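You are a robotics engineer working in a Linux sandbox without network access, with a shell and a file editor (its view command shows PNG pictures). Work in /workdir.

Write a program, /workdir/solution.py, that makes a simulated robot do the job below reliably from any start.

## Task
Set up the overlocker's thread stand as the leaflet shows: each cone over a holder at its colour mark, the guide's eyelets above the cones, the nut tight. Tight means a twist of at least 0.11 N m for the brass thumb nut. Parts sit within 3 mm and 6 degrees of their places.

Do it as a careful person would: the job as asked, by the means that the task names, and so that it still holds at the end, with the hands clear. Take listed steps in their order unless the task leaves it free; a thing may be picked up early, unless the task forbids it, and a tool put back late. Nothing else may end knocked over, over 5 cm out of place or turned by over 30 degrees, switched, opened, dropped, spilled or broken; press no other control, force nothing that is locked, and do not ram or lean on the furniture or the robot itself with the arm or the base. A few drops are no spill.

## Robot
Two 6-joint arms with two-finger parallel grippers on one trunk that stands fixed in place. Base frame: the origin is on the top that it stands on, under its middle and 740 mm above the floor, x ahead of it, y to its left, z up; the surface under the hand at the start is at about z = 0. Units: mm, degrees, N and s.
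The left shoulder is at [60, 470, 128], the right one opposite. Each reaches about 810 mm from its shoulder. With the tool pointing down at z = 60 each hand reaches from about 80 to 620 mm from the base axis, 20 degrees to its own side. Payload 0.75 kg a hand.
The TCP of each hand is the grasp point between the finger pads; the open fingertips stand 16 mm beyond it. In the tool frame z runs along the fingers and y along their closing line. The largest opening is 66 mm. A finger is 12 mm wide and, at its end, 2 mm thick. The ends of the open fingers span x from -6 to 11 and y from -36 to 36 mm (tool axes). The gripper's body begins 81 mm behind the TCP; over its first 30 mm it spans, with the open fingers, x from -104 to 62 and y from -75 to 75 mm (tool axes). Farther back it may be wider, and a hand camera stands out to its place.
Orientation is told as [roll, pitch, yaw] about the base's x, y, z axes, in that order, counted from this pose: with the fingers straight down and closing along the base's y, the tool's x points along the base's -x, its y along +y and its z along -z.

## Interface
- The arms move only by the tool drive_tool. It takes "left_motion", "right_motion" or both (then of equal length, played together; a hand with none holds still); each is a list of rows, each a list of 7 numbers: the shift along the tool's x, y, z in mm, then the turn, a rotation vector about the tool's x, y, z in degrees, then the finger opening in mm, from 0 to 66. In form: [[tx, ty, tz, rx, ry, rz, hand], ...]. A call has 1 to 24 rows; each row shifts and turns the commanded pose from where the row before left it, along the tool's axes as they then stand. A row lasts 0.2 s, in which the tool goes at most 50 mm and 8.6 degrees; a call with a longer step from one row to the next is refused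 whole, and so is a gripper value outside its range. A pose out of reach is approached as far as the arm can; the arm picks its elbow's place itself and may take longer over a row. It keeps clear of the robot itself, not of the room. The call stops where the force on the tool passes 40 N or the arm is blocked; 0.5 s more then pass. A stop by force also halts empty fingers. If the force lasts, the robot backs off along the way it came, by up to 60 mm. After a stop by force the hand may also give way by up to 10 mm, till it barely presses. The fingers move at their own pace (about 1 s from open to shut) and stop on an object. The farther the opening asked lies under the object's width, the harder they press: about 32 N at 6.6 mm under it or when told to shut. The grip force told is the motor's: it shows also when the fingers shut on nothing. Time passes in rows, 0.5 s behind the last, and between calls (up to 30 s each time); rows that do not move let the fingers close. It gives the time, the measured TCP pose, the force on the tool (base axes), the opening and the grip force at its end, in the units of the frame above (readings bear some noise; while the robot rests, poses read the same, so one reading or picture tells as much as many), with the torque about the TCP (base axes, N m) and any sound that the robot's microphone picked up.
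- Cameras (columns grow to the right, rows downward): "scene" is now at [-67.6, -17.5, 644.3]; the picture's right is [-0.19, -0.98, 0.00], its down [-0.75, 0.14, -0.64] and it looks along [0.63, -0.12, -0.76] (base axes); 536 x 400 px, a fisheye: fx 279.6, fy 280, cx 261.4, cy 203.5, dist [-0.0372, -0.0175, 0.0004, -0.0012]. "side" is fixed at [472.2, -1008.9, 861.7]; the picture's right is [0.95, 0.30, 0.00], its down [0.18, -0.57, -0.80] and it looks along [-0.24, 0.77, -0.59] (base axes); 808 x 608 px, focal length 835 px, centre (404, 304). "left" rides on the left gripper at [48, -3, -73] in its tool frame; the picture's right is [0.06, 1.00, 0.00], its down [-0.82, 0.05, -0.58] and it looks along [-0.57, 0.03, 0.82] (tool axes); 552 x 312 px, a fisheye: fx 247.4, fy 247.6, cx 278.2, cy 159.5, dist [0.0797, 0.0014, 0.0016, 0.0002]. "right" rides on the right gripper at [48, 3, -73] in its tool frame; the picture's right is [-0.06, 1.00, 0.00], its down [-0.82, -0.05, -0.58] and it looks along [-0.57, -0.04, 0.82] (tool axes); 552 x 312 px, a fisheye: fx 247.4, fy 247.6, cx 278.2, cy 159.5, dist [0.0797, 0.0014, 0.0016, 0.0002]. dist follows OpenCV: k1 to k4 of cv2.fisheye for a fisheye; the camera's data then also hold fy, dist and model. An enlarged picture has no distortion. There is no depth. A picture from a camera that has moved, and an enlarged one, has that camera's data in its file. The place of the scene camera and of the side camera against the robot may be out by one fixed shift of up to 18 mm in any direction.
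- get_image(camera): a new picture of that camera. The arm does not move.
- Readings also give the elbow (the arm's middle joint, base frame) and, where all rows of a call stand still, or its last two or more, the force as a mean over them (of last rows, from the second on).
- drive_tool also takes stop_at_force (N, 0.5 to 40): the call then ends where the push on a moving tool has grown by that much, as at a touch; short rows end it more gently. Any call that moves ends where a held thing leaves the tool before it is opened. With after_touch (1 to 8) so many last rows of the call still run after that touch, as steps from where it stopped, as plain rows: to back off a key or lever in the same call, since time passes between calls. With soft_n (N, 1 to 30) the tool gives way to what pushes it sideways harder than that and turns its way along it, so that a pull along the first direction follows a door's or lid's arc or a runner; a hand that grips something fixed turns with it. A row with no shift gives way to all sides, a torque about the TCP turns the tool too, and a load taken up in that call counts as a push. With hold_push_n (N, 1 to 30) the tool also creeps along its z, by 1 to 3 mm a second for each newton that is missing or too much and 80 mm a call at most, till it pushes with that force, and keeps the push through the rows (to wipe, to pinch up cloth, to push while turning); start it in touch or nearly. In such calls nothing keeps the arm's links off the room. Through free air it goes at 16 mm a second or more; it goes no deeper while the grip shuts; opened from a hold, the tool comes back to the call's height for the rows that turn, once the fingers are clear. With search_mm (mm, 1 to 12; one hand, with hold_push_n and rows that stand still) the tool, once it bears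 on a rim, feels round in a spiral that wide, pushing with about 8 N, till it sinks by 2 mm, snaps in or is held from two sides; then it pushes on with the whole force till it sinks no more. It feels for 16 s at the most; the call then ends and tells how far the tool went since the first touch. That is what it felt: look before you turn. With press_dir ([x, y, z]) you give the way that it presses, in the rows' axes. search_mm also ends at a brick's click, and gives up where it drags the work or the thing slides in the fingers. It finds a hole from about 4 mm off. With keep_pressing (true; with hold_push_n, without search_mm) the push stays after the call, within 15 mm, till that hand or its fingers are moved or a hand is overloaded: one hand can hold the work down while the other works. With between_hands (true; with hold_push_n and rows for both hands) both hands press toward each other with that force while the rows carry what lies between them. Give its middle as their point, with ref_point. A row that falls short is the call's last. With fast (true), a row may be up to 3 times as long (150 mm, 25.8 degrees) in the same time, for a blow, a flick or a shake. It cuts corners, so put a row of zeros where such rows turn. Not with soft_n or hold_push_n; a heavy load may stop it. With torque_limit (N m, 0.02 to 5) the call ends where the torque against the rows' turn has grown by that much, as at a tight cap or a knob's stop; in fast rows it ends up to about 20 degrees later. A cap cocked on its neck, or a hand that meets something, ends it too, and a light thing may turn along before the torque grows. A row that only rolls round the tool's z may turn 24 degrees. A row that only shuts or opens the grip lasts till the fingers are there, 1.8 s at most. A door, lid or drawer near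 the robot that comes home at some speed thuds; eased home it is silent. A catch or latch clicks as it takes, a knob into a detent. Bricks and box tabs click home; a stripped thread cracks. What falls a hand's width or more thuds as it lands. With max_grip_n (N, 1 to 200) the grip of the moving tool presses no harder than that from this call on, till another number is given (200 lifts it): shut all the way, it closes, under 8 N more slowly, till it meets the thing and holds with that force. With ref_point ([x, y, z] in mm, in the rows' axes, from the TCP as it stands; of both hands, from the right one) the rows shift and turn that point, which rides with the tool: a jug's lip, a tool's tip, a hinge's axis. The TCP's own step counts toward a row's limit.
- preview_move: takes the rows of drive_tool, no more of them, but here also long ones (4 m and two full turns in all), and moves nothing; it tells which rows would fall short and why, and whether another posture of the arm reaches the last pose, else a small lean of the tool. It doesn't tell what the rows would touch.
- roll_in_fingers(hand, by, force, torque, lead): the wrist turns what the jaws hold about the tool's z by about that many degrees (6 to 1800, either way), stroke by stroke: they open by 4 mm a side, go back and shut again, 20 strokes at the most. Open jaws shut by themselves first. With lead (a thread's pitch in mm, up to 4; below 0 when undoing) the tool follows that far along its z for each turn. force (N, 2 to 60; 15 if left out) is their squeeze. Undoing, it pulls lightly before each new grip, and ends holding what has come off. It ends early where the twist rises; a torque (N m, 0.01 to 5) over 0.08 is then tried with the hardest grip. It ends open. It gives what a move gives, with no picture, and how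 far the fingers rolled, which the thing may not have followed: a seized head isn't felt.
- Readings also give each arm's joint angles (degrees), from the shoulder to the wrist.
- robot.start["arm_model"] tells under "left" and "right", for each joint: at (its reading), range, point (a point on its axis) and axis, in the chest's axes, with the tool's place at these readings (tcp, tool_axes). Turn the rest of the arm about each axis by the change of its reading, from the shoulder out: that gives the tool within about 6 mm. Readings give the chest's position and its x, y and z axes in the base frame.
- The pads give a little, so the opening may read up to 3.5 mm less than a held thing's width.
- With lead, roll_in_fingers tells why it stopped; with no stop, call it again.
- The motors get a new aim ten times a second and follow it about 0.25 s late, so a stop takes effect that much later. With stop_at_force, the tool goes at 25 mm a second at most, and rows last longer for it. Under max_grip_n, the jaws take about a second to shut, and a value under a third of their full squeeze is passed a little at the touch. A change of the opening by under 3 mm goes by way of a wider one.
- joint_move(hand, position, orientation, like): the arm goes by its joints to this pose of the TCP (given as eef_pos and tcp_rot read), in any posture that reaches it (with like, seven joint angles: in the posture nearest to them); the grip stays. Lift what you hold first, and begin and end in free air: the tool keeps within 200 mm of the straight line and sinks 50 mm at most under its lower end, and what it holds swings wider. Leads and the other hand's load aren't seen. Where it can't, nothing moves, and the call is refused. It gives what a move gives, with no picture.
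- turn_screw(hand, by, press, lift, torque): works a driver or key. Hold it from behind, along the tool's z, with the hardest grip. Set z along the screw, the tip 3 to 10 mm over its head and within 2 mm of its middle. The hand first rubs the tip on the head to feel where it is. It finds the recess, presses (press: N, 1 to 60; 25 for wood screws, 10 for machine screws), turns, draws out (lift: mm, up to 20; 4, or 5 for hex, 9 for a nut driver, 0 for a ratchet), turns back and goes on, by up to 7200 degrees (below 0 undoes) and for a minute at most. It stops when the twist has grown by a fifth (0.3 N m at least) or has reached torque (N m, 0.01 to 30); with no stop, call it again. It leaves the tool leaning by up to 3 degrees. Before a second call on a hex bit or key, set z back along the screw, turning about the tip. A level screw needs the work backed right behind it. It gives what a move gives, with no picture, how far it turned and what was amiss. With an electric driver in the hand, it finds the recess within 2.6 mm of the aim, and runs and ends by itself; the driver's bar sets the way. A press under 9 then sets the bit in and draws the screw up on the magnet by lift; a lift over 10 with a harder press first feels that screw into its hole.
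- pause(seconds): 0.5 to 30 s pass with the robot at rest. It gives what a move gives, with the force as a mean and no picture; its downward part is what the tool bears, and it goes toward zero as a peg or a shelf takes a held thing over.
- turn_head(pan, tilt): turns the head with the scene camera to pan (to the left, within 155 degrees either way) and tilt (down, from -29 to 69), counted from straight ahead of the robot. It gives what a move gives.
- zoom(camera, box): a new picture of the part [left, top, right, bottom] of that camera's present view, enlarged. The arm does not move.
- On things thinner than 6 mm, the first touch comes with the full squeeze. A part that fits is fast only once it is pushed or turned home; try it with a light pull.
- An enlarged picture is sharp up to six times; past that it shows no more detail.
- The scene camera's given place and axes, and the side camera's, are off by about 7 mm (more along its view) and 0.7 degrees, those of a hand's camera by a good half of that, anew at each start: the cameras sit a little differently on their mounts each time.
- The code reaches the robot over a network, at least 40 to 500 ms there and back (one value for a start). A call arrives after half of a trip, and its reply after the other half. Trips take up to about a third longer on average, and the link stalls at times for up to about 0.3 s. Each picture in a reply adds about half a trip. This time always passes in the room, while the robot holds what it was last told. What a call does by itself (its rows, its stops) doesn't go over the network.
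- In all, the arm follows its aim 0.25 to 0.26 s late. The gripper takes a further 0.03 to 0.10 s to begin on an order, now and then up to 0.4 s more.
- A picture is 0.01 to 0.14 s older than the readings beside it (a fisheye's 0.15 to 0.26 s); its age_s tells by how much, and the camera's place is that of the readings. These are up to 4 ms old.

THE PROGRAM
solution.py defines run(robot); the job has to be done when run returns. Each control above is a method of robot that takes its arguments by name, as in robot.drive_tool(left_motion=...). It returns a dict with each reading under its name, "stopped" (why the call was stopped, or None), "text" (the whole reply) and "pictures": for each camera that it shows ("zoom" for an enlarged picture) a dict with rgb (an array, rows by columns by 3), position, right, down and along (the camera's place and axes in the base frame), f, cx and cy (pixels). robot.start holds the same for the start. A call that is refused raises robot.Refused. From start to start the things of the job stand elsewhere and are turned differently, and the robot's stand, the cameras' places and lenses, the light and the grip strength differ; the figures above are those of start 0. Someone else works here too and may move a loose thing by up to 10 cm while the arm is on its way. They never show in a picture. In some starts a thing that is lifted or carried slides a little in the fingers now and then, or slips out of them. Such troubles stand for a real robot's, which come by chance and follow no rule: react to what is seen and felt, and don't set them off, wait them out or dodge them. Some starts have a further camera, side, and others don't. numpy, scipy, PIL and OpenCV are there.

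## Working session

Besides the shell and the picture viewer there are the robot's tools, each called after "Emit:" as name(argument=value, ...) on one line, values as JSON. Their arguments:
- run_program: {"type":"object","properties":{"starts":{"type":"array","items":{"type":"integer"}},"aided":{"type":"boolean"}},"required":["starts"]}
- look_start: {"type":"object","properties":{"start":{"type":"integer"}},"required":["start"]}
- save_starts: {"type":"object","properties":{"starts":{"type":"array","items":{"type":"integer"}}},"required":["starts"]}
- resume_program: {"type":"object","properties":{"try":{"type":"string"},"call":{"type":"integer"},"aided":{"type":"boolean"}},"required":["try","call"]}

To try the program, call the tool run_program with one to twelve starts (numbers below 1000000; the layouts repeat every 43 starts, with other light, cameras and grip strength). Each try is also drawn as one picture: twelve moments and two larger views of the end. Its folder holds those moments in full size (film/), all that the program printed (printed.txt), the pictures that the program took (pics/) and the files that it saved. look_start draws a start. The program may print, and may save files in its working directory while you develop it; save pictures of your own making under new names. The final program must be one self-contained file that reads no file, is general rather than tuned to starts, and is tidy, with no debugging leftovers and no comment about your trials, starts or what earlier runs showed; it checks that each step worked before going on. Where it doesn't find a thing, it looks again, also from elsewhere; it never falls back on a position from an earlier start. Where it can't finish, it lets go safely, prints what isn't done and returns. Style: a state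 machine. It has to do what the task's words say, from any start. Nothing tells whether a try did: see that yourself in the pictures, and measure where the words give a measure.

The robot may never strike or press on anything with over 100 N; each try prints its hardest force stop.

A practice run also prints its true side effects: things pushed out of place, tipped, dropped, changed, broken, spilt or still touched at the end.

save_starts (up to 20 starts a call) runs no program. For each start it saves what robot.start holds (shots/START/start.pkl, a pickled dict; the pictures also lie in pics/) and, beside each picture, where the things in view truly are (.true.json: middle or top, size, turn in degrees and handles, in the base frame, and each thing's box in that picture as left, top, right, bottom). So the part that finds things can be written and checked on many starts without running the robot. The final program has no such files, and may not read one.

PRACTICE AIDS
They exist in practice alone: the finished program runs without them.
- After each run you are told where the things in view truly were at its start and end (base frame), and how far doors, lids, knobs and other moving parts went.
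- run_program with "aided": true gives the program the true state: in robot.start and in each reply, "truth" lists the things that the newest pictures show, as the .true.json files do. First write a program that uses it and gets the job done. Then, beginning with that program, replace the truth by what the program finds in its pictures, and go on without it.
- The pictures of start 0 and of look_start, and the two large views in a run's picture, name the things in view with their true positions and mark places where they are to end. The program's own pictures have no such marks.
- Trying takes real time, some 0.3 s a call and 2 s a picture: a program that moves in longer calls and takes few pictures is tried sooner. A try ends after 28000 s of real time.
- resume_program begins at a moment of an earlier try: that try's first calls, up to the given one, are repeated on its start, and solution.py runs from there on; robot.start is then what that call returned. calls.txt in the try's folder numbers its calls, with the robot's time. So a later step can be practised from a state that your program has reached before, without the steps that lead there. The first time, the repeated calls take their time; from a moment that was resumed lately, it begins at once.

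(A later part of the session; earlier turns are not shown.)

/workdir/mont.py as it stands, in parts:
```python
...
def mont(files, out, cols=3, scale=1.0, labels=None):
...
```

```bash
cd /workdir && cat dev.py mont.py bundle.py xlib.py t13.py
```

```text
import glob,pickle,json,sys
for _f in sorted(glob.glob('/workdir/src/*.py')):
    exec(compile(open(_f).read(),_f,'exec'))
from mont import mont
np.set_printoptions(precision=2,suppress=True,linewidth=170)
def draw(view,items,covers=(),scale=1):
    im=cv2.resize(view.rgb[...,::-1].astype(np.uint8),None,fx=scale,fy=scale,interpolation=cv2.INTER_CUBIC)
    for k,(sh,w) in enumerate(items):
        rows,_=visible_edges(sh,w,covers,1.5)
        if not len(rows): continue
        px=view.project(apply(w,rows[:,:3]))
        for p in px[view.contains(px,0)]:
            p=(p+.5)*scale-.5
            cv2.circle(im,(int(p[0]*16),int(p[1]*16)),10,[(0,255,0),(255,0,255),(255,255,0)][k%3],-1,cv2.LINE_AA,4)
    return im
def loadpic(path):
    p=json.load(open(path+'.json')); p['rgb']=cv2.imread(path+'.png')[...,::-1]; return p
import sys, cv2, numpy as np
def mont(files, out, cols=3, scale=1.0, labels=None):
    ims=[cv2.imread(f) if isinstance(f,str) else f for f in files]
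    ims=[cv2.resize(i,None,fx=scale,fy=scale,interpolation=cv2.INTER_AREA if scale<1 else cv2.INTER_CUBIC) for i in ims]
    h=max(i.shape[0] for i in ims); w=max(i.shape[1] for i in ims)
    rows=(len(ims)+cols-1)//cols
    M=np.zeros((rows*h,cols*w,3),np.uint8)
    for k,i in enumerate(ims):
        r,c=divmod(k,cols); M[r*h:r*h+i.shape[0],c*w:c*w+i.shape[1]]=i
        lab=labels[k] if labels else (files[k][-28:] if isinstance(files[k],str) else str(k))
        cv2.putText(M,lab,(c*w+3,r*h+12),0,0.4,(0,255,255),1)
    cv2.imwrite(out,M)
if __name__=='__main__':
    mont(sys.argv[4:],sys.argv[1],int(sys.argv[2]),float(sys.argv[3]))
from dev import *
def bundle(make,P,free,groups,sig=None,iters=4,reach=2.0,verbose=True):
    """groups: list of dict(views, pose, covers); refines shared shape params and each pose."""
    P=dict(P)
    for it in range(iters):
        sh=make(P); H=np.zeros((len(free),)*2); g=np.zeros(len(free)); pert=[make({**P,k:P[k]+.01}) for k in free]; tot=[]
        for G in groups:
            if 'make' in G: sh=G['make'](P); pert=[G['make']({**P,k:P[k]+.01}) for k in free]
            f=fit(sh,G['views'],G.get('guess',G['pose']),G.get('sigma',[30]*3+[10]*3),G.get('covers',()),(3,reach),start=G['pose']); G['pose']=w=f.pose; G['fit']=f
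            rows,idx=visible_edges(sh,w,G.get('covers',()),1.5); eye=inv(w)[:3,3]
            if len(rows)<8: continue
            D=[]
            for s in pert:
                e=s.edges(eye); D.append((e[idx,:3]-rows[:,:3])/.01 if len(e)==len(sh.edges(eye)) else 0*rows[:,:3])
            D=np.array(D); D[np.abs(D)>8]=0
            Js=[];rs=[]
            for v in G['views']:
                found,s,ins=match_edges(v,rows,w,reach); good=ins&(s>.012)
                ray=v.rays(found); pl=unit(np.cross(ray@w[:3,:3],rows[:,3:6])); sight=rows[:,:3]-eye; sc=v.f[0]/np.linalg.norm(sight,axis=1)
                miss=np.sum(pl*sight,1)*sc; wt=np.sqrt(good*np.clip(s/.06,0,1)*rows[:,10]/(1+(miss/.7)**2)**2)
                J=np.c_[np.einsum('kni,ni->nk',D,pl),pl,np.radians(np.cross(rows[:,:3],pl))]*sc[:,None]
                Js.append(J*wt[:,None]); rs.append(miss*wt)
            J=np.concatenate(Js); r=np.concatenate(rs); n=len(free)
            A=J.T@J; b=J.T@r; pr=np.diag(1/np.array(G.get('sigma',[30]*3+[10]*3),float)**2); A[n:,n:]+=pr
            b[n:]+=pr@untwist(inv(G.get('guess',w))@w)
            K=A[:n,n:]@np.linalg.inv(A[n:,n:]); H+=A[:n,:n]-K@A[n:,:n]; g+=b[:n]-K@b[n:]; tot.append((f.support,f.spread))
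        H+=np.eye(len(free))*.3
        d=-np.linalg.solve(H,g)
        for k,x in zip(free,d): P[k]+=x
    sd=np.sqrt(np.diag(np.linalg.inv(H)))
    if verbose: print('support,spread',np.mean(tot,0),len(tot)); print('  '.join(f'{k}={P[k]:.2f}({s:.2f})' for k,s in zip(free,sd)))
    return P
def mk_plate(P):
    s=Shape(2.5)
    s.box((P['cx'],0,P['T']/2),(P['Lx'],P['Ly'],P['T']),P['r'],BRIGHT)
    for y in np.array([1.5,.5,-.5,-1.5])*P['pitch']:
        s.rectangle((P['mx'],y,P['mz']),(P['mw'],P['ml']),DARK)
        s.lathe([(P['pr'],P['T']),(P['pr'],P['ph']-P['pc']),(P['pt'],P['ph'])],(P['px'],y),DARK,weight=.5)
    for y in (1,-1): s.circle(vec(P['sx'],y*P['sy'],P['sz']),P['sr'],DARK)
    s.box((0,0,(P['kh']+P['T'])/2),(P['kx'],P['ky'],P['kh']-P['T']),P['kr'],EITHER,weight=.3,foot=False)
    s.rectangle((0,0,P['kh']),(P['hx'],P['hy']),DARK)
    return s
PP=dict(cx=-42,T=15,Lx=124,Ly=330,r=2,pitch=78,mx=-98,mz=15.3,mw=9,ml=40,pr=3,ph=73,pc=2,pt=2,px=-60,sx=8,sy=152,sz=15.5,sr=4,kh=37,kx=26,ky=32,kr=2,hx=13,hy=19)
from xlib import rpy2R
def mk_fing(P,g):
    s=Shape(1.5); face=unit(vec(48,0,-80))
    for sg in (1,-1):
        Y=lambda y:sg*(g/2+y)
        s.line((P['x1']-.7,Y(P['y0']),P['z1']),(P['x2']+.5,Y(P['y0']),P['z2']),face,face+1e-3*vec(0,-sg,0),0,DARK)
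        s.line((P['x2'],Y(P['y2']),P['z2']-.5),(P['x3'],Y(P['y3']),-25),face,face+1e-3*vec(-1,-sg,0),0,DARK)
        s.line((P['x1'],Y(P['y1']),P['z1']-.3),(P['x4'],Y(P['y4']),-10),face,face+1e-3*vec(1,0,1),0,DARK)
    return s
MOUNT={'left':pose([48,-3,-73],Rotation.from_rotvec([-28.08,-26.49,83.6],degrees=True).as_matrix()),'right':pose([48,3,-73],Rotation.from_rotvec([-26.87,-28.54,90.2],degrees=True).as_matrix())}
def fing_cover(g):
    s=Shape()
    for sg in (1,-1):
        s.hull([(x,sg*(g/2+y),z) for x,y,z in [(-2,0,16),(8,0,16),(-2,3.7,16),(8,3.7,16),(-16.5,4.1,-25),(13.3,14.1,-10),(13,3,-10),(-28,7,-60),(23,7,-60),(23,34,-60),(-28,34,-60)]])
        s.hull([(x,sg*(g/2+y),z) for x in (-20,19) for y in (6,50) for z in (-24,-70)])
    return s
TM={'left':MOUNT['left']@np.eye(4),'right':MOUNT['right']@np.eye(4)}
TOOL3={'left':inv(MOUNT['left'])@twist(vec(-1.95,.78,1.1,0,.15,.12)),'right':inv(MOUNT['right'])@twist(vec(-.2,4.56,-5.25,-.4,-.12,-.15))}
def fix_plate(sh,vs,w,cov,span=7):
    c=search(sh,vs,[twist(np.r_[0,0,0,d])@w for d in grid((span,.7),(span,.7),(3,3))],cov,blur=2.5,keep=4,apart=4)
    return max((fit(sh,vs,w,[40]*3+[6]*3,cov,reaches=(10,6,4,2.5,2),start=k) for k in c),key=lambda f:f.support*f.count**.5)
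import math, time, pickle
import numpy as np
from scipy.spatial.transform import Rotation as Rot
R0=np.diag([-1.,1.,-1.])
def rpy2R(rpy): return Rot.from_euler('xyz',rpy,degrees=True).as_matrix()@R0
def R2rpy(R): return Rot.from_matrix(R@R0).as_euler('xyz',degrees=True)
def rv(R): return Rot.from_matrix(R).as_rotvec(degrees=True)
def rm(v): return Rot.from_rotvec(v,degrees=True).as_matrix()
class Arm:
    def __init__(s,robot,h):
        s.r=robot; s.h=h; s.take(robot.start); s.cp=s.p.copy(); s.cR=s.R.copy(); s.g=66
    def take(s,d):
        s.d=d; s.p=np.array(d[s.h+'_eef_pos']); s.R=rpy2R(d[s.h+'_tcp_rot']); s.q=np.array(d[s.h+'_joint angles']); s.F=np.array(d[s.h+'_ft_force'])
    def go(s,p,R=None,g=None,step=40,still=0,**kw):
        R=s.cR if R is None else R
        if g is not None: s.g=g
        p=np.array(p,float); w=rv(s.cR.T@R)
        n=max(1,int(np.ceil(max(np.linalg.norm(p-s.cp)/step,np.linalg.norm(w)/8))))
        rows=[list(map(float,[*((s.cR@rm(w*i/n)).T@(p-s.cp)/n),*(w/n),s.g])) for i in range(n)]+[[0,0,0,0,0,0,s.g]]*still
        for i in range(0,len(rows),24):
            d=s.r.drive_tool(**{s.h+'_motion':rows[i:i+24]},**kw)
        s.cp=p; s.cR=R; s.take(d); return d
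    def st(s,t=''):
        print(t,'t',s.d['time'],'cmd',s.cp.round(1),'err',(s.p-s.cp).round(1),'rot',rv(s.R@s.cR.T).round(1),'F',s.F,'q',s.q,s.d['stopped'])
def proj(p,X):
    Rc=np.array([p['right'],p['down'],p['along']]); c=Rc@(np.array(X,float)-p['position'])
    if 'dist' in p:
        r=math.hypot(c[0],c[1]); th=math.atan2(r,c[2]); k=p['dist']; td=th*(1+k[0]*th**2+k[1]*th**4+k[2]*th**6+k[3]*th**8)
        return np.array([p['cx']+p['f']*td*c[0]/r,p['cy']+p['fy']*td*c[1]/r])
    return np.array([p['cx']+p['f']*c[0]/c[2],p['cy']+p['f']*c[1]/c[2]])
def zoomat(robot,cam,p,X,half):
    u=proj(p,X); H,W=p['rgb'].shape[:2]
    u=np.clip(u,half,[W-half,H-half])
    return robot.zoom(camera=cam,box=[int(u[0]-half),int(u[1]-half),int(u[0]+half),int(u[1]+half)])['pictures']['zoom']
def ori(yaw,lean=0,roll=0):
    return (Rot.from_euler('z',yaw,degrees=True)*Rot.from_euler('y',-lean,degrees=True)*Rot.from_euler('x',roll,degrees=True)).as_matrix()@R0
from bundle import *
L=pickle.load(open('runs/006_start3/log.pkl','rb')); L5=pickle.load(open('runs/005_start3/log.pkl','rb')); st=pickle.load(open('shots/3/start.pkl','rb'))
CAL={'left':([0.76,0.34,-0.21,-1.61,-0.74,-4.68],[.16,.48,-.31,-.22]),'right':([0.96,0.14,-0.27,-0.93,-2.65,-0.08],[4.38,0.92,0.17,0.75])}
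CH={h:Chain(st['arm_model'][h],pose([0,0,128])) for h in CAL}; W=upright(205,-50)
def cam(l):
    h=l.get('h',l['n']); d=l['d']; q=CH[h].inverse(read_tool(d,h),np.array(d[h+'_joint angles'])[JOINTS])
    return W@inv(W@upright(*CAL[h][1]))@CH[h].forward(q+CAL[h][0])@inv(TOOL3[h])
side=[View(l['z']) for l in L5[:9]]; scene=[View(loadpic(f'runs/003_start3/pics/{k:03d}_zoom')) for k in range(8,14)]
def fixc(vs,c): return pose(vs[0].pose[:3,3]+c[:3],rot(c[3:])@vs[0].pose[:3,:3])
CS=fixc(side,vec(1.83,2.72,-14.34,.04,.7,.03)); CC=fixc(scene,vec(1.29,1.16,-7.34,.01,-.31,-.4))
def groups(sh,T,idx,sv,cv,yaw=.3,span=4):
    G=[]
    for i in idx:
        l=L[i]; w=inv(cam(l))@T; cov=[(fing_cover(66),TOOL3[l['h']])]; vs=[View(l['z'])]
        c=search(sh,vs,[w@pose(d) for d in grid((span,.5),(span,.5),(0,1))],cov)
        G.append(dict(views=vs,pose=c[0],guess=w,sigma=[1.5,1.5,.4,.15,.15,yaw],covers=cov))
    for vs,C in (([side[k] for k in sv],CS),([scene[k] for k in cv],CC)):
        if vs: w=inv(C)@T; G.append(dict(views=vs,pose=w,guess=w,sigma=[.7,.7,.3,.1,.1,yaw]))
    return G
def mk_holder(P):
    s=Shape(1.5); s.lathe([(P['r0'],0),(P['r1'],P['h1']),(P['r2'],P['h2']),(P['r3'],P['H'])],tone=BRIGHT,creases={3:BRIGHT}); s.circle(vec(0,0,P['H']),P['rh'],DARK); return s
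def mk_cone(P):
    s=Shape(2); s.lathe([(P['rb'],0),(P['rb2'],P['h0'])],tone=BRIGHT); s.lathe([(P['r0'],P['h0']),(P['r1'],P['h1'])],creases={1:BRIGHT}); s.lathe([(P['r2'],P['h1']),(P['r3'],P['H'])],tone=BRIGHT,creases={1:BRIGHT}); s.circle(vec(0,0,P['H']),P['rh'],DARK); return s
def mk_nut(P):
    s=Shape(1); s.lathe([(P['r'],0),(P['r'],P['H'])],creases={1:EITHER}); s.circle(vec(0,0,P['H']),P['rh'],DARK); return s
def mk_lower(P):
    s=Shape(1); s.box((0,0,(P['h']+24)/2),(P['x'],P['y'],P['h']-24),crease=True,foot=False); s.box((0,0,(P['h']+P['H'])/2),(P['tx'],P['ty'],P['H']-P['h']),crease=True,foot=False); return s
def mk_upper(P):
    s=Shape(1); s.box((0,0,(P['h']+24)/2),(P['x'],P['y'],P['h']-24),0,DARK,crease=True,foot=False); s.box((0,0,(P['h']+P['t'])/2),(P['tx'],P['ty'],P['t']-P['h']),0,DARK,crease=True,foot=False)
    s.lathe([(P['r'],P['t']),(P['r'],P['H']-1),(P['rt'],P['H'])],tone=BRIGHT); return s
def mk_guide(P):
    s=Shape(2); s.box((0,0,P['H']/2),(P['w'],P['L'],P['H']),P['r'],BRIGHT); s.rectangle((0,0,P['H']),(P['hx'],P['hy']),DARK)
    for y in (-117,-39,39,117):
        s.lathe([(P['er'],P['e0']),(P['er'],P['e1'])],(P['ex'],y),creases={1:EITHER}); s.circle(vec(P['ex'],y,P['e1']),P['eh'],DARK)
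        s.box((-30.5,y,P['az']),(44,P['aw'],P['ah']),0,BRIGHT)
    return s
def mk_rack(P):
    s=Shape(2); s.box((0,0,P['H']/2),(P['w'],P['L'],P['H']),P['r'],BRIGHT)
    for y in (35,-35): s.rectangle((0,y,P['H']),(P['hx'],P['hy']),DARK); s.box((0,y,60),(12,18,100),weight=0)
    return s
ims=[]
for name,mk,P,T,idx,sv,cv in [
 ('holder',mk_holder,dict(r0=21,r1=23,h1=10,r2=23,h2=15,r3=17,H=40,rh=3.5),upright(201,169),[9,10,11],[0,1],[1,4]),
 ('cone',mk_cone,dict(rb=27.5,rb2=27,h0=4,r0=27.5,r1=18.5,h1=99,r2=11.5,r3=10,H=110,rh=7),upright(230,-327),[31,32,33],[6],[5]),
 ('nut',mk_nut,dict(r=12,H=12,rh=2.8),upright(264,118),[12,13,14],[1,2],[1]),
 ('lower',mk_lower,dict(x=12,y=18,h=96,tx=7,ty=12,H=110),upright(290,285,4),[15,16,17,18],[1],[1]),
 ('upper',mk_upper,dict(x=12,y=18,h=70,t=83,tx=7,ty=12,r=2.5,rt=1.8,H=99),upright(290,215,4),[19,20,21,16],[1],[1]),
 ('guide',mk_guide,dict(H=14,w=16,L=260,r=2,hx=7.6,hy=12.6,er=7,e0=2,e1=8,ex=-60,eh=3,az=5,aw=6,ah=5),upright(314.5,-94.3,0,2.6),[35,36,37,38,39,40,41],[3,4],[2]),
 ('rack',mk_rack,dict(H=24,w=44,L=130,r=2,hx=14,hy=20),upright(290,250),[22,23,15,17,19],[1],[1])]:
    if len(sys.argv)>1 and name not in sys.argv: continue
    G=groups(mk(P),T,idx,sv,cv); print(name)
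    P=bundle(mk,P,[k for k in P if not(name=='holder' and k=='h1')],G,iters=5,reach=6,verbose=False); P=bundle(mk,P,list(P),G,iters=4,reach=2.5)
    for g in (G[1],G[-2]):
        im=draw(g['views'][0],[(mk(P),g['pose'])],g.get('covers',()),2); u=g['views'][0].project(apply(g['pose'],[0,0,P['H']*.6]))*2; u=np.clip(u,250,vec(im.shape[1],im.shape[0])-250).astype(int)
        ims.append(im[u[1]-250:u[1]+250,u[0]-250:u[0]+250])
mont(ims,'v/a.png',4,.8)
```

```bash
cd /workdir && rm -f G1.pkl G2.pkl && ls start0/pics shots/3 shots/3/pics; cat x/sysid2.py; cat rough.py; cat shots/3/pics/000_scene.true.json | head -c 3000
```

```text
shots/3:
pics
start.pkl

shots/3/pics:
000_left.json
000_left.png
000_left.true.json
000_right.json
000_right.png
000_right.true.json
000_scene.json
000_scene.png
000_scene.true.json
000_side.json
000_side.png
000_side.true.json

start0/pics:
000_left.json
000_left.png
000_right.json
000_right.png
000_scene.json
000_scene.png
000_side.json
000_side.png
def run(robot):
    np.set_printoptions(precision=2,suppress=True,linewidth=170)
    h='left'; d=robot.start; ch=Chain(d['arm_model'][h],pose([0,0,128]))
    T=pose([295,100,200],tool_rotation(-60,10))
    d=robot.joint_move(hand=h,position=list(T[:3,3]),orientation=list(Rotation.from_matrix(T[:3,:3]@TOOL_DOWN).as_euler('xyz',degrees=True)))
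    S=dict(cmd=T,qc=ch.inverse(T,np.array(d[h+'_joint angles'])[JOINTS]))
    def step(dq,n=1,**kw):
        rows=[]
        for i in range(n):
            S['qc']=S['qc']+dq/n; T=ch.forward(S['qc']); rows.append([*map(float,untwist(inv(S['cmd'])@T)),66]); S['cmd']=T
        d=robot.drive_tool(left_motion=rows,**kw); T=read_tool(d,h); q0=np.array(d[h+'_joint angles'])[JOINTS]
        return np.r_[T[:3,3]-S['cmd'][:3,3],q0-S['qc']]
    for name,dq,n,kw in [('centre',vec(0,-.8,-.3,0,0,0),1,{}),('tiny',vec(0,0,0,0,0,.001),1,{}),('small',vec(0,0,0,0,0,.05),1,{}),('q7',vec(0,0,0,0,0,.5),1,{}),('q7big',vec(0,0,0,0,0,5),1,{}),
                         ('q1 .02',vec(.02,0,0,0,0,0),1,{}),('q1 .1',vec(.1,0,0,0,0,0),1,{}),('q1 .5',vec(.5,0,0,0,0,0),1,{}),('q1 .5/6',vec(-.5,0,0,0,0,0),6,{}),('q1 .1 saf',vec(-.1,0,0,0,0,0),1,dict(stop_at_force=30))]:
        R=np.array([step(dq,n,**kw) for i in range(1 if name=='centre' else 14)])
        print(name,'std of diff',np.diff(R,axis=0).std(0) if len(R)>1 else ''); print('    y',R[:,0],'\n    q1',R[:,3],'\n    q4',R[:,6])
import json,pickle,numpy as np
from scipy.optimize import least_squares
from xlib import *
L=pickle.load(open('runs/005_start3/log.pkl','rb'))
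side={l['n'][5:]:l['z'] for l in L[:9]}
sc={k:json.load(open(f'runs/003_start3/pics/{k:03d}_zoom.json')) for k in range(8,14)}
def ray(p,u,x):
    Rc=np.array([p['right'],p['down'],p['along']]).T
    d=rm(x[3:6])@Rc@np.array([(u[0]-p['cx'])/p['f'],(u[1]-p['cy'])/p['f'],1]); return np.array(p['position'])+x[:3],d/np.linalg.norm(d)
def S(n,u,v):
    k=['holders','masts','plateL','sock','guide','cone'].index(n); r,c=divmod(k,3)
    return (side[n],((u-533*c)/.66,(v-401*r)/.66),0)
def C(k,u,v):
    r,c=divmod(k-8,3); return (sc[k],(u-536*c,v-536*r),1)
pts={
'h1':([S('holders',167,93),C(12,643,785)],[157,352,40]),
'h2':([S('holders',298,98),C(12,793,692)],[206,281,40]),
'h3':([S('holders',260,212),C(12,852,837)],[121,232,40]),
'h4':([S('holders',422,182),C(12,988,688)],[201,169,40]),
'nut':([S('masts',971,356),C(9,1012,296)],[264,118,12]),
'red':([S('cone',1372,507),C(13,1238,750)],[230,-327,110]),
'blk':([S('cone',1235,685),C(13,1344,990)],[100,-329,110]),
'scrL':([S('plateL',1279,82),C(10,1043.5+0,388)],None),
'scrR':([S('sock',467,708),C(10,1542,357)],None),
'sock':([S('sock',244,560),C(10,1267,370)],None),
'p1t':([S('plateL',1240,114),C(8,92,302)],None),
'p1b':([S('plateL',1246,178),C(8,101,331)],None),
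'p2t':([S('plateL',1346,181),C(11,136,860)],None),
'p2b':([S('plateL',1350,244),C(11,137,932)],None),
'p3t':([S('plateL',1458,251),C(11,404,843)],None),
'p3b':([S('plateL',1458,314),C(11,388,915)],None),
'p4t':([S('sock',349,696),C(10,1531,438)],None),
'p4b':([S('sock',347,757),C(10,1508,483)],None),
'cFL':([S('plateL',1274,63),C(8,43,237)],None),
'cFR':([S('sock',500,711),C(8,455,211)],None),
'cNL':([S('plateL',1136,191),C(8,34,399)],None),
'm1':([S('plateL',1203,219),C(8,101,385)],None),
'm2':([S('plateL',1307,287),C(8,211.5,377)],None),
'm3':([S('plateL',1415,359),C(8,320.5,369)],None),
'e1':([S('sock',198,486),C(10,1131,326)],None),
'e2':([S('sock',306,545),C(10,1271,312)],None),
'e3':([S('sock',418,607),C(10,1409,297)],None),
'e4':([S('guide',923,672),C(10,1544,283)],None),
'gh':([S('sock',418,505),C(10,1323,209)],None),
'stud':([S('masts',857,135),C(9,767,165)],None),
'ten':([S('masts',759,64),C(9,599,159)],None),
}
names=list(pts)
def res(x):
    r=[]
    for i,n in enumerate(names):
        X=x[12+3*i:15+3*i]
        for p,u,c in pts[n][0]:
            o,d=ray(p,u,x[6*c:6*c+6]); r+=list(np.cross(X-o,d)*2)
        if pts[n][1] is not None: r+=list((X-pts[n][1])*2)
    return np.r_[r,x[:12]*np.tile([.05]*3+[.5]*3,2)]
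x=least_squares(res,np.r_[np.zeros(12),np.tile([200,0,20.],len(names))],loss='soft_l1').x
print(x[:12].round(2))
for i,n in enumerate(names): print(n,x[12+3*i:15+3*i].round(1),end='; ')
{"time_s": 0.0, "things": [{"name": "white cone holder", "centre": [121.0, 232.0, 20.0], "size": [46.0, 46.0, 40.0], "yaw": -30.0, "tilt": 0, "foot_top_z": [0.0, 40.0], "box": [145, 290, 169, 314]}, {"name": "white cone holder", "centre": [157.0, 352.0, 20.0], "size": [46.0, 46.0, 40.0], "yaw": 176.0, "tilt": 0, "foot_top_z": [0.0, 40.0], "box": [105, 275, 127, 298]}, {"name": "white cone holder", "centre": [201.0, 169.0, 20.0], "size": [46.0, 46.0, 40.0], "yaw": -170.0, "tilt": 0, "foot_top_z": [0.0, 40.0], "box": [173, 260, 194, 283]}, {"name": "white cone holder", "centre": [206.0, 281.0, 20.0], "size": [46.0, 46.0, 40.0], "yaw": -157.0, "tilt": 0, "foot_top_z": [0.0, 40.0], "box": [131, 258, 152, 280]}, {"name": "yellow thread cone", "centre": [259.0, -465.0, 55.0], "size": [58.0, 55.0, 110.0], "yaw": 140.0, "tilt": 0, "foot_top_z": [0.0, 110.0], "box": [403, 209, 432, 244]}, {"name": "teal thread cone", "centre": [12.0, -240.0, 55.0], "size": [58.0, 55.0, 110.0], "yaw": 50.0, "tilt": 0, "foot_top_z": [0.0, 110.0], "box": [347, 314, 386, 347]}, {"name": "black thread cone", "centre": [100.0, -329.0, 55.0], "size": [58.0, 55.0, 110.0], "yaw": -101.0, "tilt": 0, "foot_top_z": [0.0, 110.0], "box": [375, 270, 411, 306]}, {"name": "red thread cone", "centre": [230.0, -327.0, 55.0], "size": [58.0, 55.0, 110.0], "yaw": -64.0, "tilt": 0, "foot_top_z": [0.0, 110.0], "box": [363, 224, 394, 260]}, {"name": "silver lower mast", "centre": [290.0, 285.0, 59.0], "size": [18.0, 12.0, 110.0], "yaw": -90.0, "tilt": 0, "foot_top_z": [4.0, 114.0], "box": [130, 220, 148, 242]}, {"name": "black upper mast",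 "centre": [290.0, 215.0, 53.0], "size": [18.0, 12.0, 99.0], "yaw": -90.0, "tilt": 0, "foot_top_z": [4.0, 103.0], "box": [158, 222, 172, 242]}, {"name": "grey thread guide", "centre": [285.0, -96.0, 7.0], "size": [260.0, 75.0, 14.0], "yaw": -87.0, "tilt": 0, "foot_top_z": [0.0, 14.0], "box": [235, 220, 336, 256]}, {"name": "brass thumb nut", "centre": [264.0, 118.0, 6.0], "size": [24.0, 23.0, 12.0], "yaw": 81.0, "tilt": 0, "foot_top_z": [0.0, 12.0], "box": [200, 245, 209, 255]}, {"name": "leaflet", "centre": [486.0, -110.0, 133.0], "size": [420.0, 193.0, 265.0], "yaw": -93.0, "tilt": 0, "foot_top_z": [0.0, 265.0], "box": [202, 96, 370, 208]}]}
```

View /workdir/start0/pics/000_side.png

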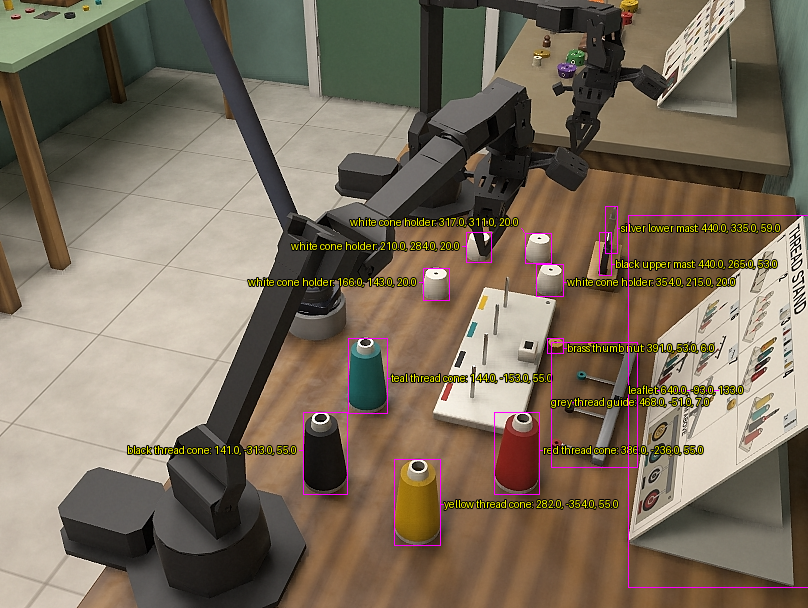

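View /workdir/start0/pics/000_scene.png

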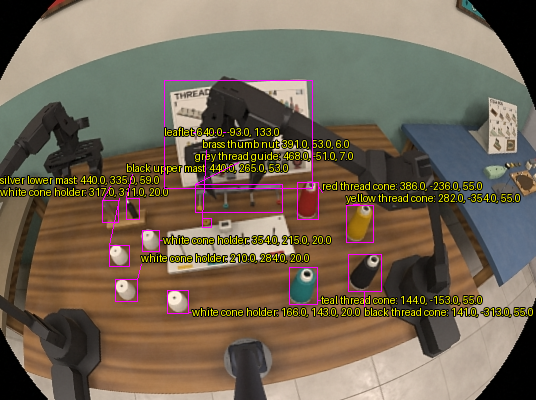

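```bash
cd /workdir && python3 - <<'E'
from dev import *
L=pickle.load(open('runs/006_start3/log.pkl','rb'))
print(len(L),[ (i,l['n'],list(l.keys())) for i,l in enumerate(L)][:12])
ims=[L[i]['z']['rgb'][...,::-1].copy() for i in (0,9,12,15,16,19,22,31,32,35,38,41)]
mont(ims,'v/a.png',4,.7)
E
for i in $(seq 0 29); do python3 - <<E
import json,pickle
import glob
th={}
for f in glob.glob('/workdir/shots/$i/pics/*.true.json'):
    for t in json.load(open(f))['things']:
        th[(t['name'],tuple(t['centre']))]=t
def g(n): return [tuple(int(v) for v in k[1][:2]) for k in th if n in k[0]]
lm=g('lower'); s=(lm[0][0]-85,lm[0][1]-335) if lm else None
print($i,'sock',s,'guide',g('guide'),[th[k]['yaw'] for k in th if 'guide' in k[0]],'nut',g('nut'),'leaf',g('leaflet'),'H',g('holder'),'C',g('thread cone'))
E
done
```

```text
45 [(0, 'fing', ['n', 'h', 'd', 'z']), (1, 'fside', ['n', 'z']), (2, 'fing', ['n', 'h', 'd', 'z']), (3, 'fraw', ['n', 'h', 'd', 'z']), (4, 'fing', ['n', 'h', 'd', 'z']), (5, 'fing', ['n', 'h', 'd', 'z']), (6, 'fraw', ['n', 'h', 'd', 'z']), (7, 'fside', ['n', 'z']), (8, 'fing', ['n', 'h', 'd', 'z']), (9, 'holder', ['n', 'h', 'd', 'z']), (10, 'holder', ['n', 'h', 'd', 'z']), (11, 'holder', ['n', 'h', 'd', 'z'])]
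0 sock (355, 0) guide [(468, -51)] [-95.0] nut [(391, 53)] leaf [(640, -93)] H [(166, 143), (210, 284), (354, 215), (317, 311)] C [(282, -354), (144, -153), (141, -313), (386, -236)]
1 sock (355, 0) guide [(452, -13)] [-95.0] nut [(432, 188)] leaf [] H [(99, 261), (198, 223), (320, 272), (240, 372)] C [(454, -283), (167, -191), (369, -370), (264, -243)]
2 sock (355, -100) guide [(473, -158)] [-91.0] nut [(457, 63)] leaf [(640, -15)] H [(308, 127), (311, 236), (385, 115), (402, 332)] C [(466, -409), (147, -311), (357, -503), (293, -350)]
3 sock (205, -50) guide [(285, -96)] [-87.0] nut [(264, 118)] leaf [(486, -110)] H [(121, 232), (157, 352), (201, 169), (206, 281)] C [(259, -465), (12, -240), (100, -329), (230, -327)]
4 sock (355, -100) guide [(456, -125)] [-106.0] nut [(414, 100)] leaf [(663, -90)] H [(144, 35), (248, 172), (317, 218), (176, 261)] C [(401, -502), (83, -279), (188, -397), (257, -313)]
5 sock (355, 50) guide [(462, 9)] [-86.0] nut [(431, 193)] leaf [(638, 68)] H [(113, 281), (235, 441), (240, 300), (321, 328)] C [(390, -295), (166, -210), (209, -383), (272, -195)]
6 sock (255, -50) guide [(343, -92)] [-86.0] nut [(346, 136)] leaf [(528, 48)] H [(110, 209), (0, 239), (216, 203), (146, 316)] C [(427, -424), (84, -236), (193, -458), (202, -297)]
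7 sock (355, 50) guide [(472, 41)] [-84.0] nut [(501, 233)] leaf [] H [(201, 244), (215, 339), (337, 301), (319, 449)] C [(265, -274), (189, -166), (102, -241), (448, -202)]
8 sock (305, -50) guide [(434, -139)] [-93.0] nut [(487, 65)] leaf [(620, -115)] H [(144, 41), (168, 185), (301, 177), (228, 342)] C [(430, -345), (131, -304), (187, -402), (339, -346)]
9 sock (305, -100) guide [(411, -154)] [-81.0] nut [(412, 19)] leaf [(609, -60)] H [(156, 155), (55, 205), (380, 77), (299, 234)] C [(289, -468), (35, -281), (202, -522), (204, -320)]
10 sock (255, 0) guide [(348, -71)] [-82.0] nut [(424, 172)] leaf [(519, -83)] H [(116, 207), (20, 279), (353, 153), (263, 286)] C [(237, -304), (48, -194), (41, -295), (359, -270)]
11 sock (355, 0) guide [(442, -41)] [-94.0] nut [(419, 185)] leaf [(630, -78)] H [(245, 255), (45, 268), (331, 282), (335, 360)] C [(432, -394), (139, -150), (324, -370), (413, -258)]
12 sock (355, -150) guide [(449, -220)] [-82.0] nut [(512, 65)] leaf [(633, -241)] H [(218, 81), (222, 243), (296, 91), (333, 247)] C [(499, -539), (217, -360), (202, -509), (378, -431)]
13 sock (355, -150) guide [(460, -180)] [-86.0] nut [(474, -5)] leaf [(634, -160)] H [(120, 9), (190, 108), (355, 37), (269, 202)] C [(434, -452), (167, -271), (215, -308), (343, -368)]
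14 sock (355, 0) guide [(438, -37)] [-87.0] nut [(527, 227)] leaf [(647, -93)] H [(158, 231), (243, 288), (323, 251), (346, 355)] C [(440, -340), (148, -186), (95, -309), (466, -232)]
15 sock (355, 0) guide [(446, 22)] [-89.0] nut [(426, 199)] leaf [(623, -58)] H [(232, 222), (208, 307), (334, 244), (363, 318)] C [(286, -324), (174, -163), (113, -301), (426, -248)]
16 sock (355, 100) guide [(466, -11)] [-80.0] nut [(436, 174)] leaf [] H [(188, 221), (118, 307), (269, 369), (348, 422)] C [(320, -315), (143, -56), (174, -290), (409, -192)]
17 sock (355, -50) guide [(451, -22)] [-94.0] nut [(494, 167)] leaf [(650, -56)] H [(239, 261), (226, 400), (337, 179), (323, 261)] C [(391, -409), (182, -169), (100, -329), (374, -295)]
18 sock (355, -50) guide [(470, -106)] [-95.0] nut [(452, 120)] leaf [(636, -94)] H [(121, 81), (243, 183), (385, 164), (323, 283)] C [(422, -407), (159, -183), (104, -300), (293, -337)]
19 sock (355, 50) guide [(426, -16)] [-94.0] nut [(292, 320)] leaf [] H [(218, 300), (229, 455), (354, 365), (355, 456)] C [(305, -352), (155, -111), (163, -330), (304, -237)]
20 sock (305, -50) guide [(392, -94)] [-92.0] nut [(383, 84)] leaf [(586, 11)] H [(124, 235), (131, 310), (290, 305), (214, 291)] C [(371, -356), (30, -130), (60, -251), (239, -281)]
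21 sock (255, -50) guide [(362, -98)] [-90.0] nut [(334, 108)] leaf [(552, -39)] H [(167, 176), (11, 185), (168, 267), (206, 355)] C [(412, -378), (75, -135), (118, -271), (247, -316)]
22 sock (355, -50) guide [(446, -103)] [-83.0] nut [(449, 117)] leaf [(645, -140)] H [(182, 159), (266, 327), (294, 190), (366, 287)] C [(271, -348), (149, -103), (38, -288), (403, -335)]
23 sock (355, -50) guide [(444, -31)] [-92.0] nut [(515, 43)] leaf [(656, -65)] H [(176, 67), (222, 287), (213, 182), (310, 169)] C [(445, -416), (192, -86), (190, -351), (183, -249)]
24 sock (355, -100) guide [(463, -119)] [-93.0] nut [(476, 80)] leaf [(657, -188)] H [(172, 108), (320, 214), (411, 82), (416, 351)] C [(355, -443), (204, -320), (252, -513), (369, -346)]
25 sock (305, 50) guide [(406, -4)] [-89.0] nut [(404, 239)] leaf [] H [(134, 184), (131, 306), (302, 313), (227, 466)] C [(394, -294), (139, -206), (5, -264), (248, -227)]
26 sock (255, 0) guide [(340, -119)] [-90.0] nut [(396, 60)] leaf [(541, 19)] H [(138, 238), (211, 375), (364, 158), (220, 214)] C [(389, -421), (73, -102), (1, -294), (369, -323)]
27 sock (355, 0) guide [(458, -93)] [-90.0] nut [(450, 101)] leaf [(651, -23)] H [(232, 241), (149, 341), (431, 165), (333, 310)] C [(448, -336), (144, -236), (356, -375), (305, -251)]
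28 sock (355, 0) guide [(449, -56)] [107.0] nut [(476, 145)] leaf [(657, -49)] H [(192, 236), (199, 407), (363, 242), (329, 340)] C [(287, -352), (105, -82), (66, -292), (338, -271)]
29 sock (355, -50) guide [(442, -82)] [-90.0] nut [(425, 151)] leaf [(653, -12)] H [(152, 146), (220, 267), (358, 200), (302, 403)] C [(334, -412), (171, -92), (218, -427), (426, -346)]
```

View /workdir/v/a.png

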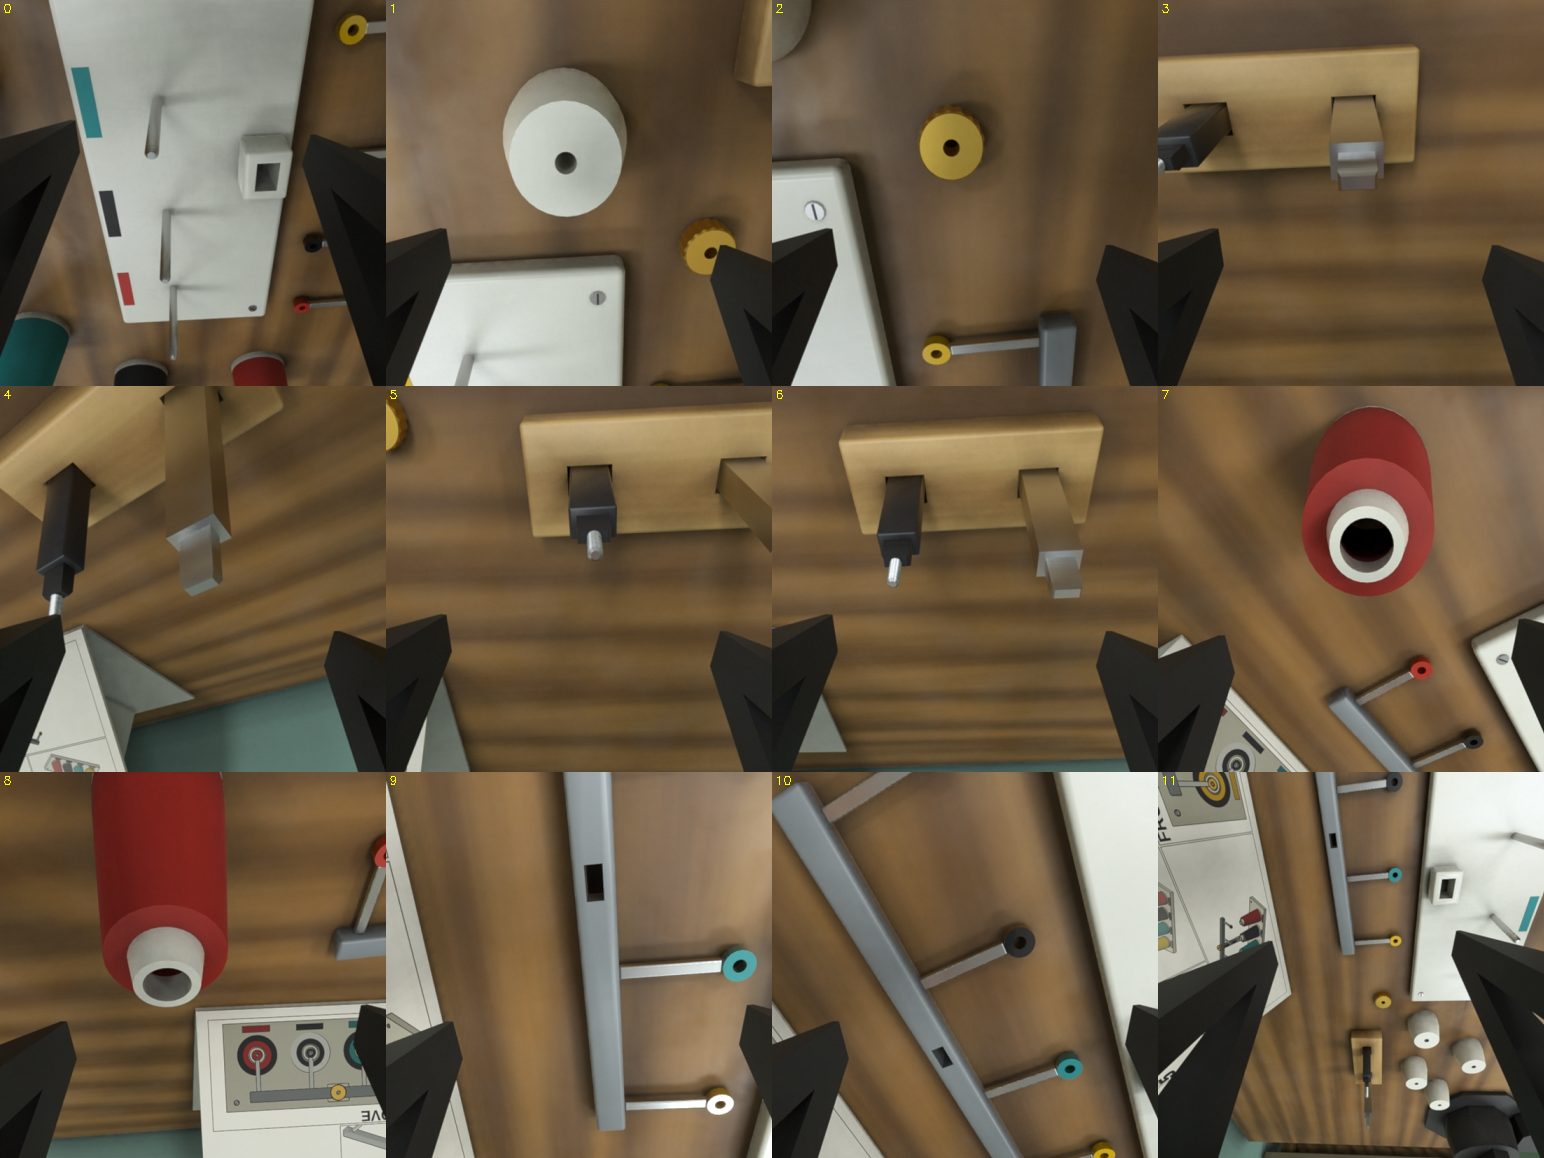

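```bash
cd /workdir && python3 - <<'E'
from dev import *
L=pickle.load(open('runs/006_start3/log.pkl','rb'))
ims=[L[i]['z']['rgb'][...,::-1].copy() for i in (1,7)]
ims=[np.clip(255*(i/255.)**.55,0,255).astype(np.uint8) for i in ims]
mont(ims,'v/a.png',2,.9)
mont([f'shots/{i}/pics/000_scene.png' for i in range(30)],'v/b.png',6,.5,[str(i) for i in range(30)])
st=pickle.load(open('shots/3/start.pkl','rb')); print(st['arm_model']['left']['range'])
E
```

```text
[[-175.0, 175.0], [-104.0, 70.0], [0.0, 0.0], [2.0, 178.0], [-175.0, 175.0], [-105.0, 126.0], [-175.0, 175.0]]
```

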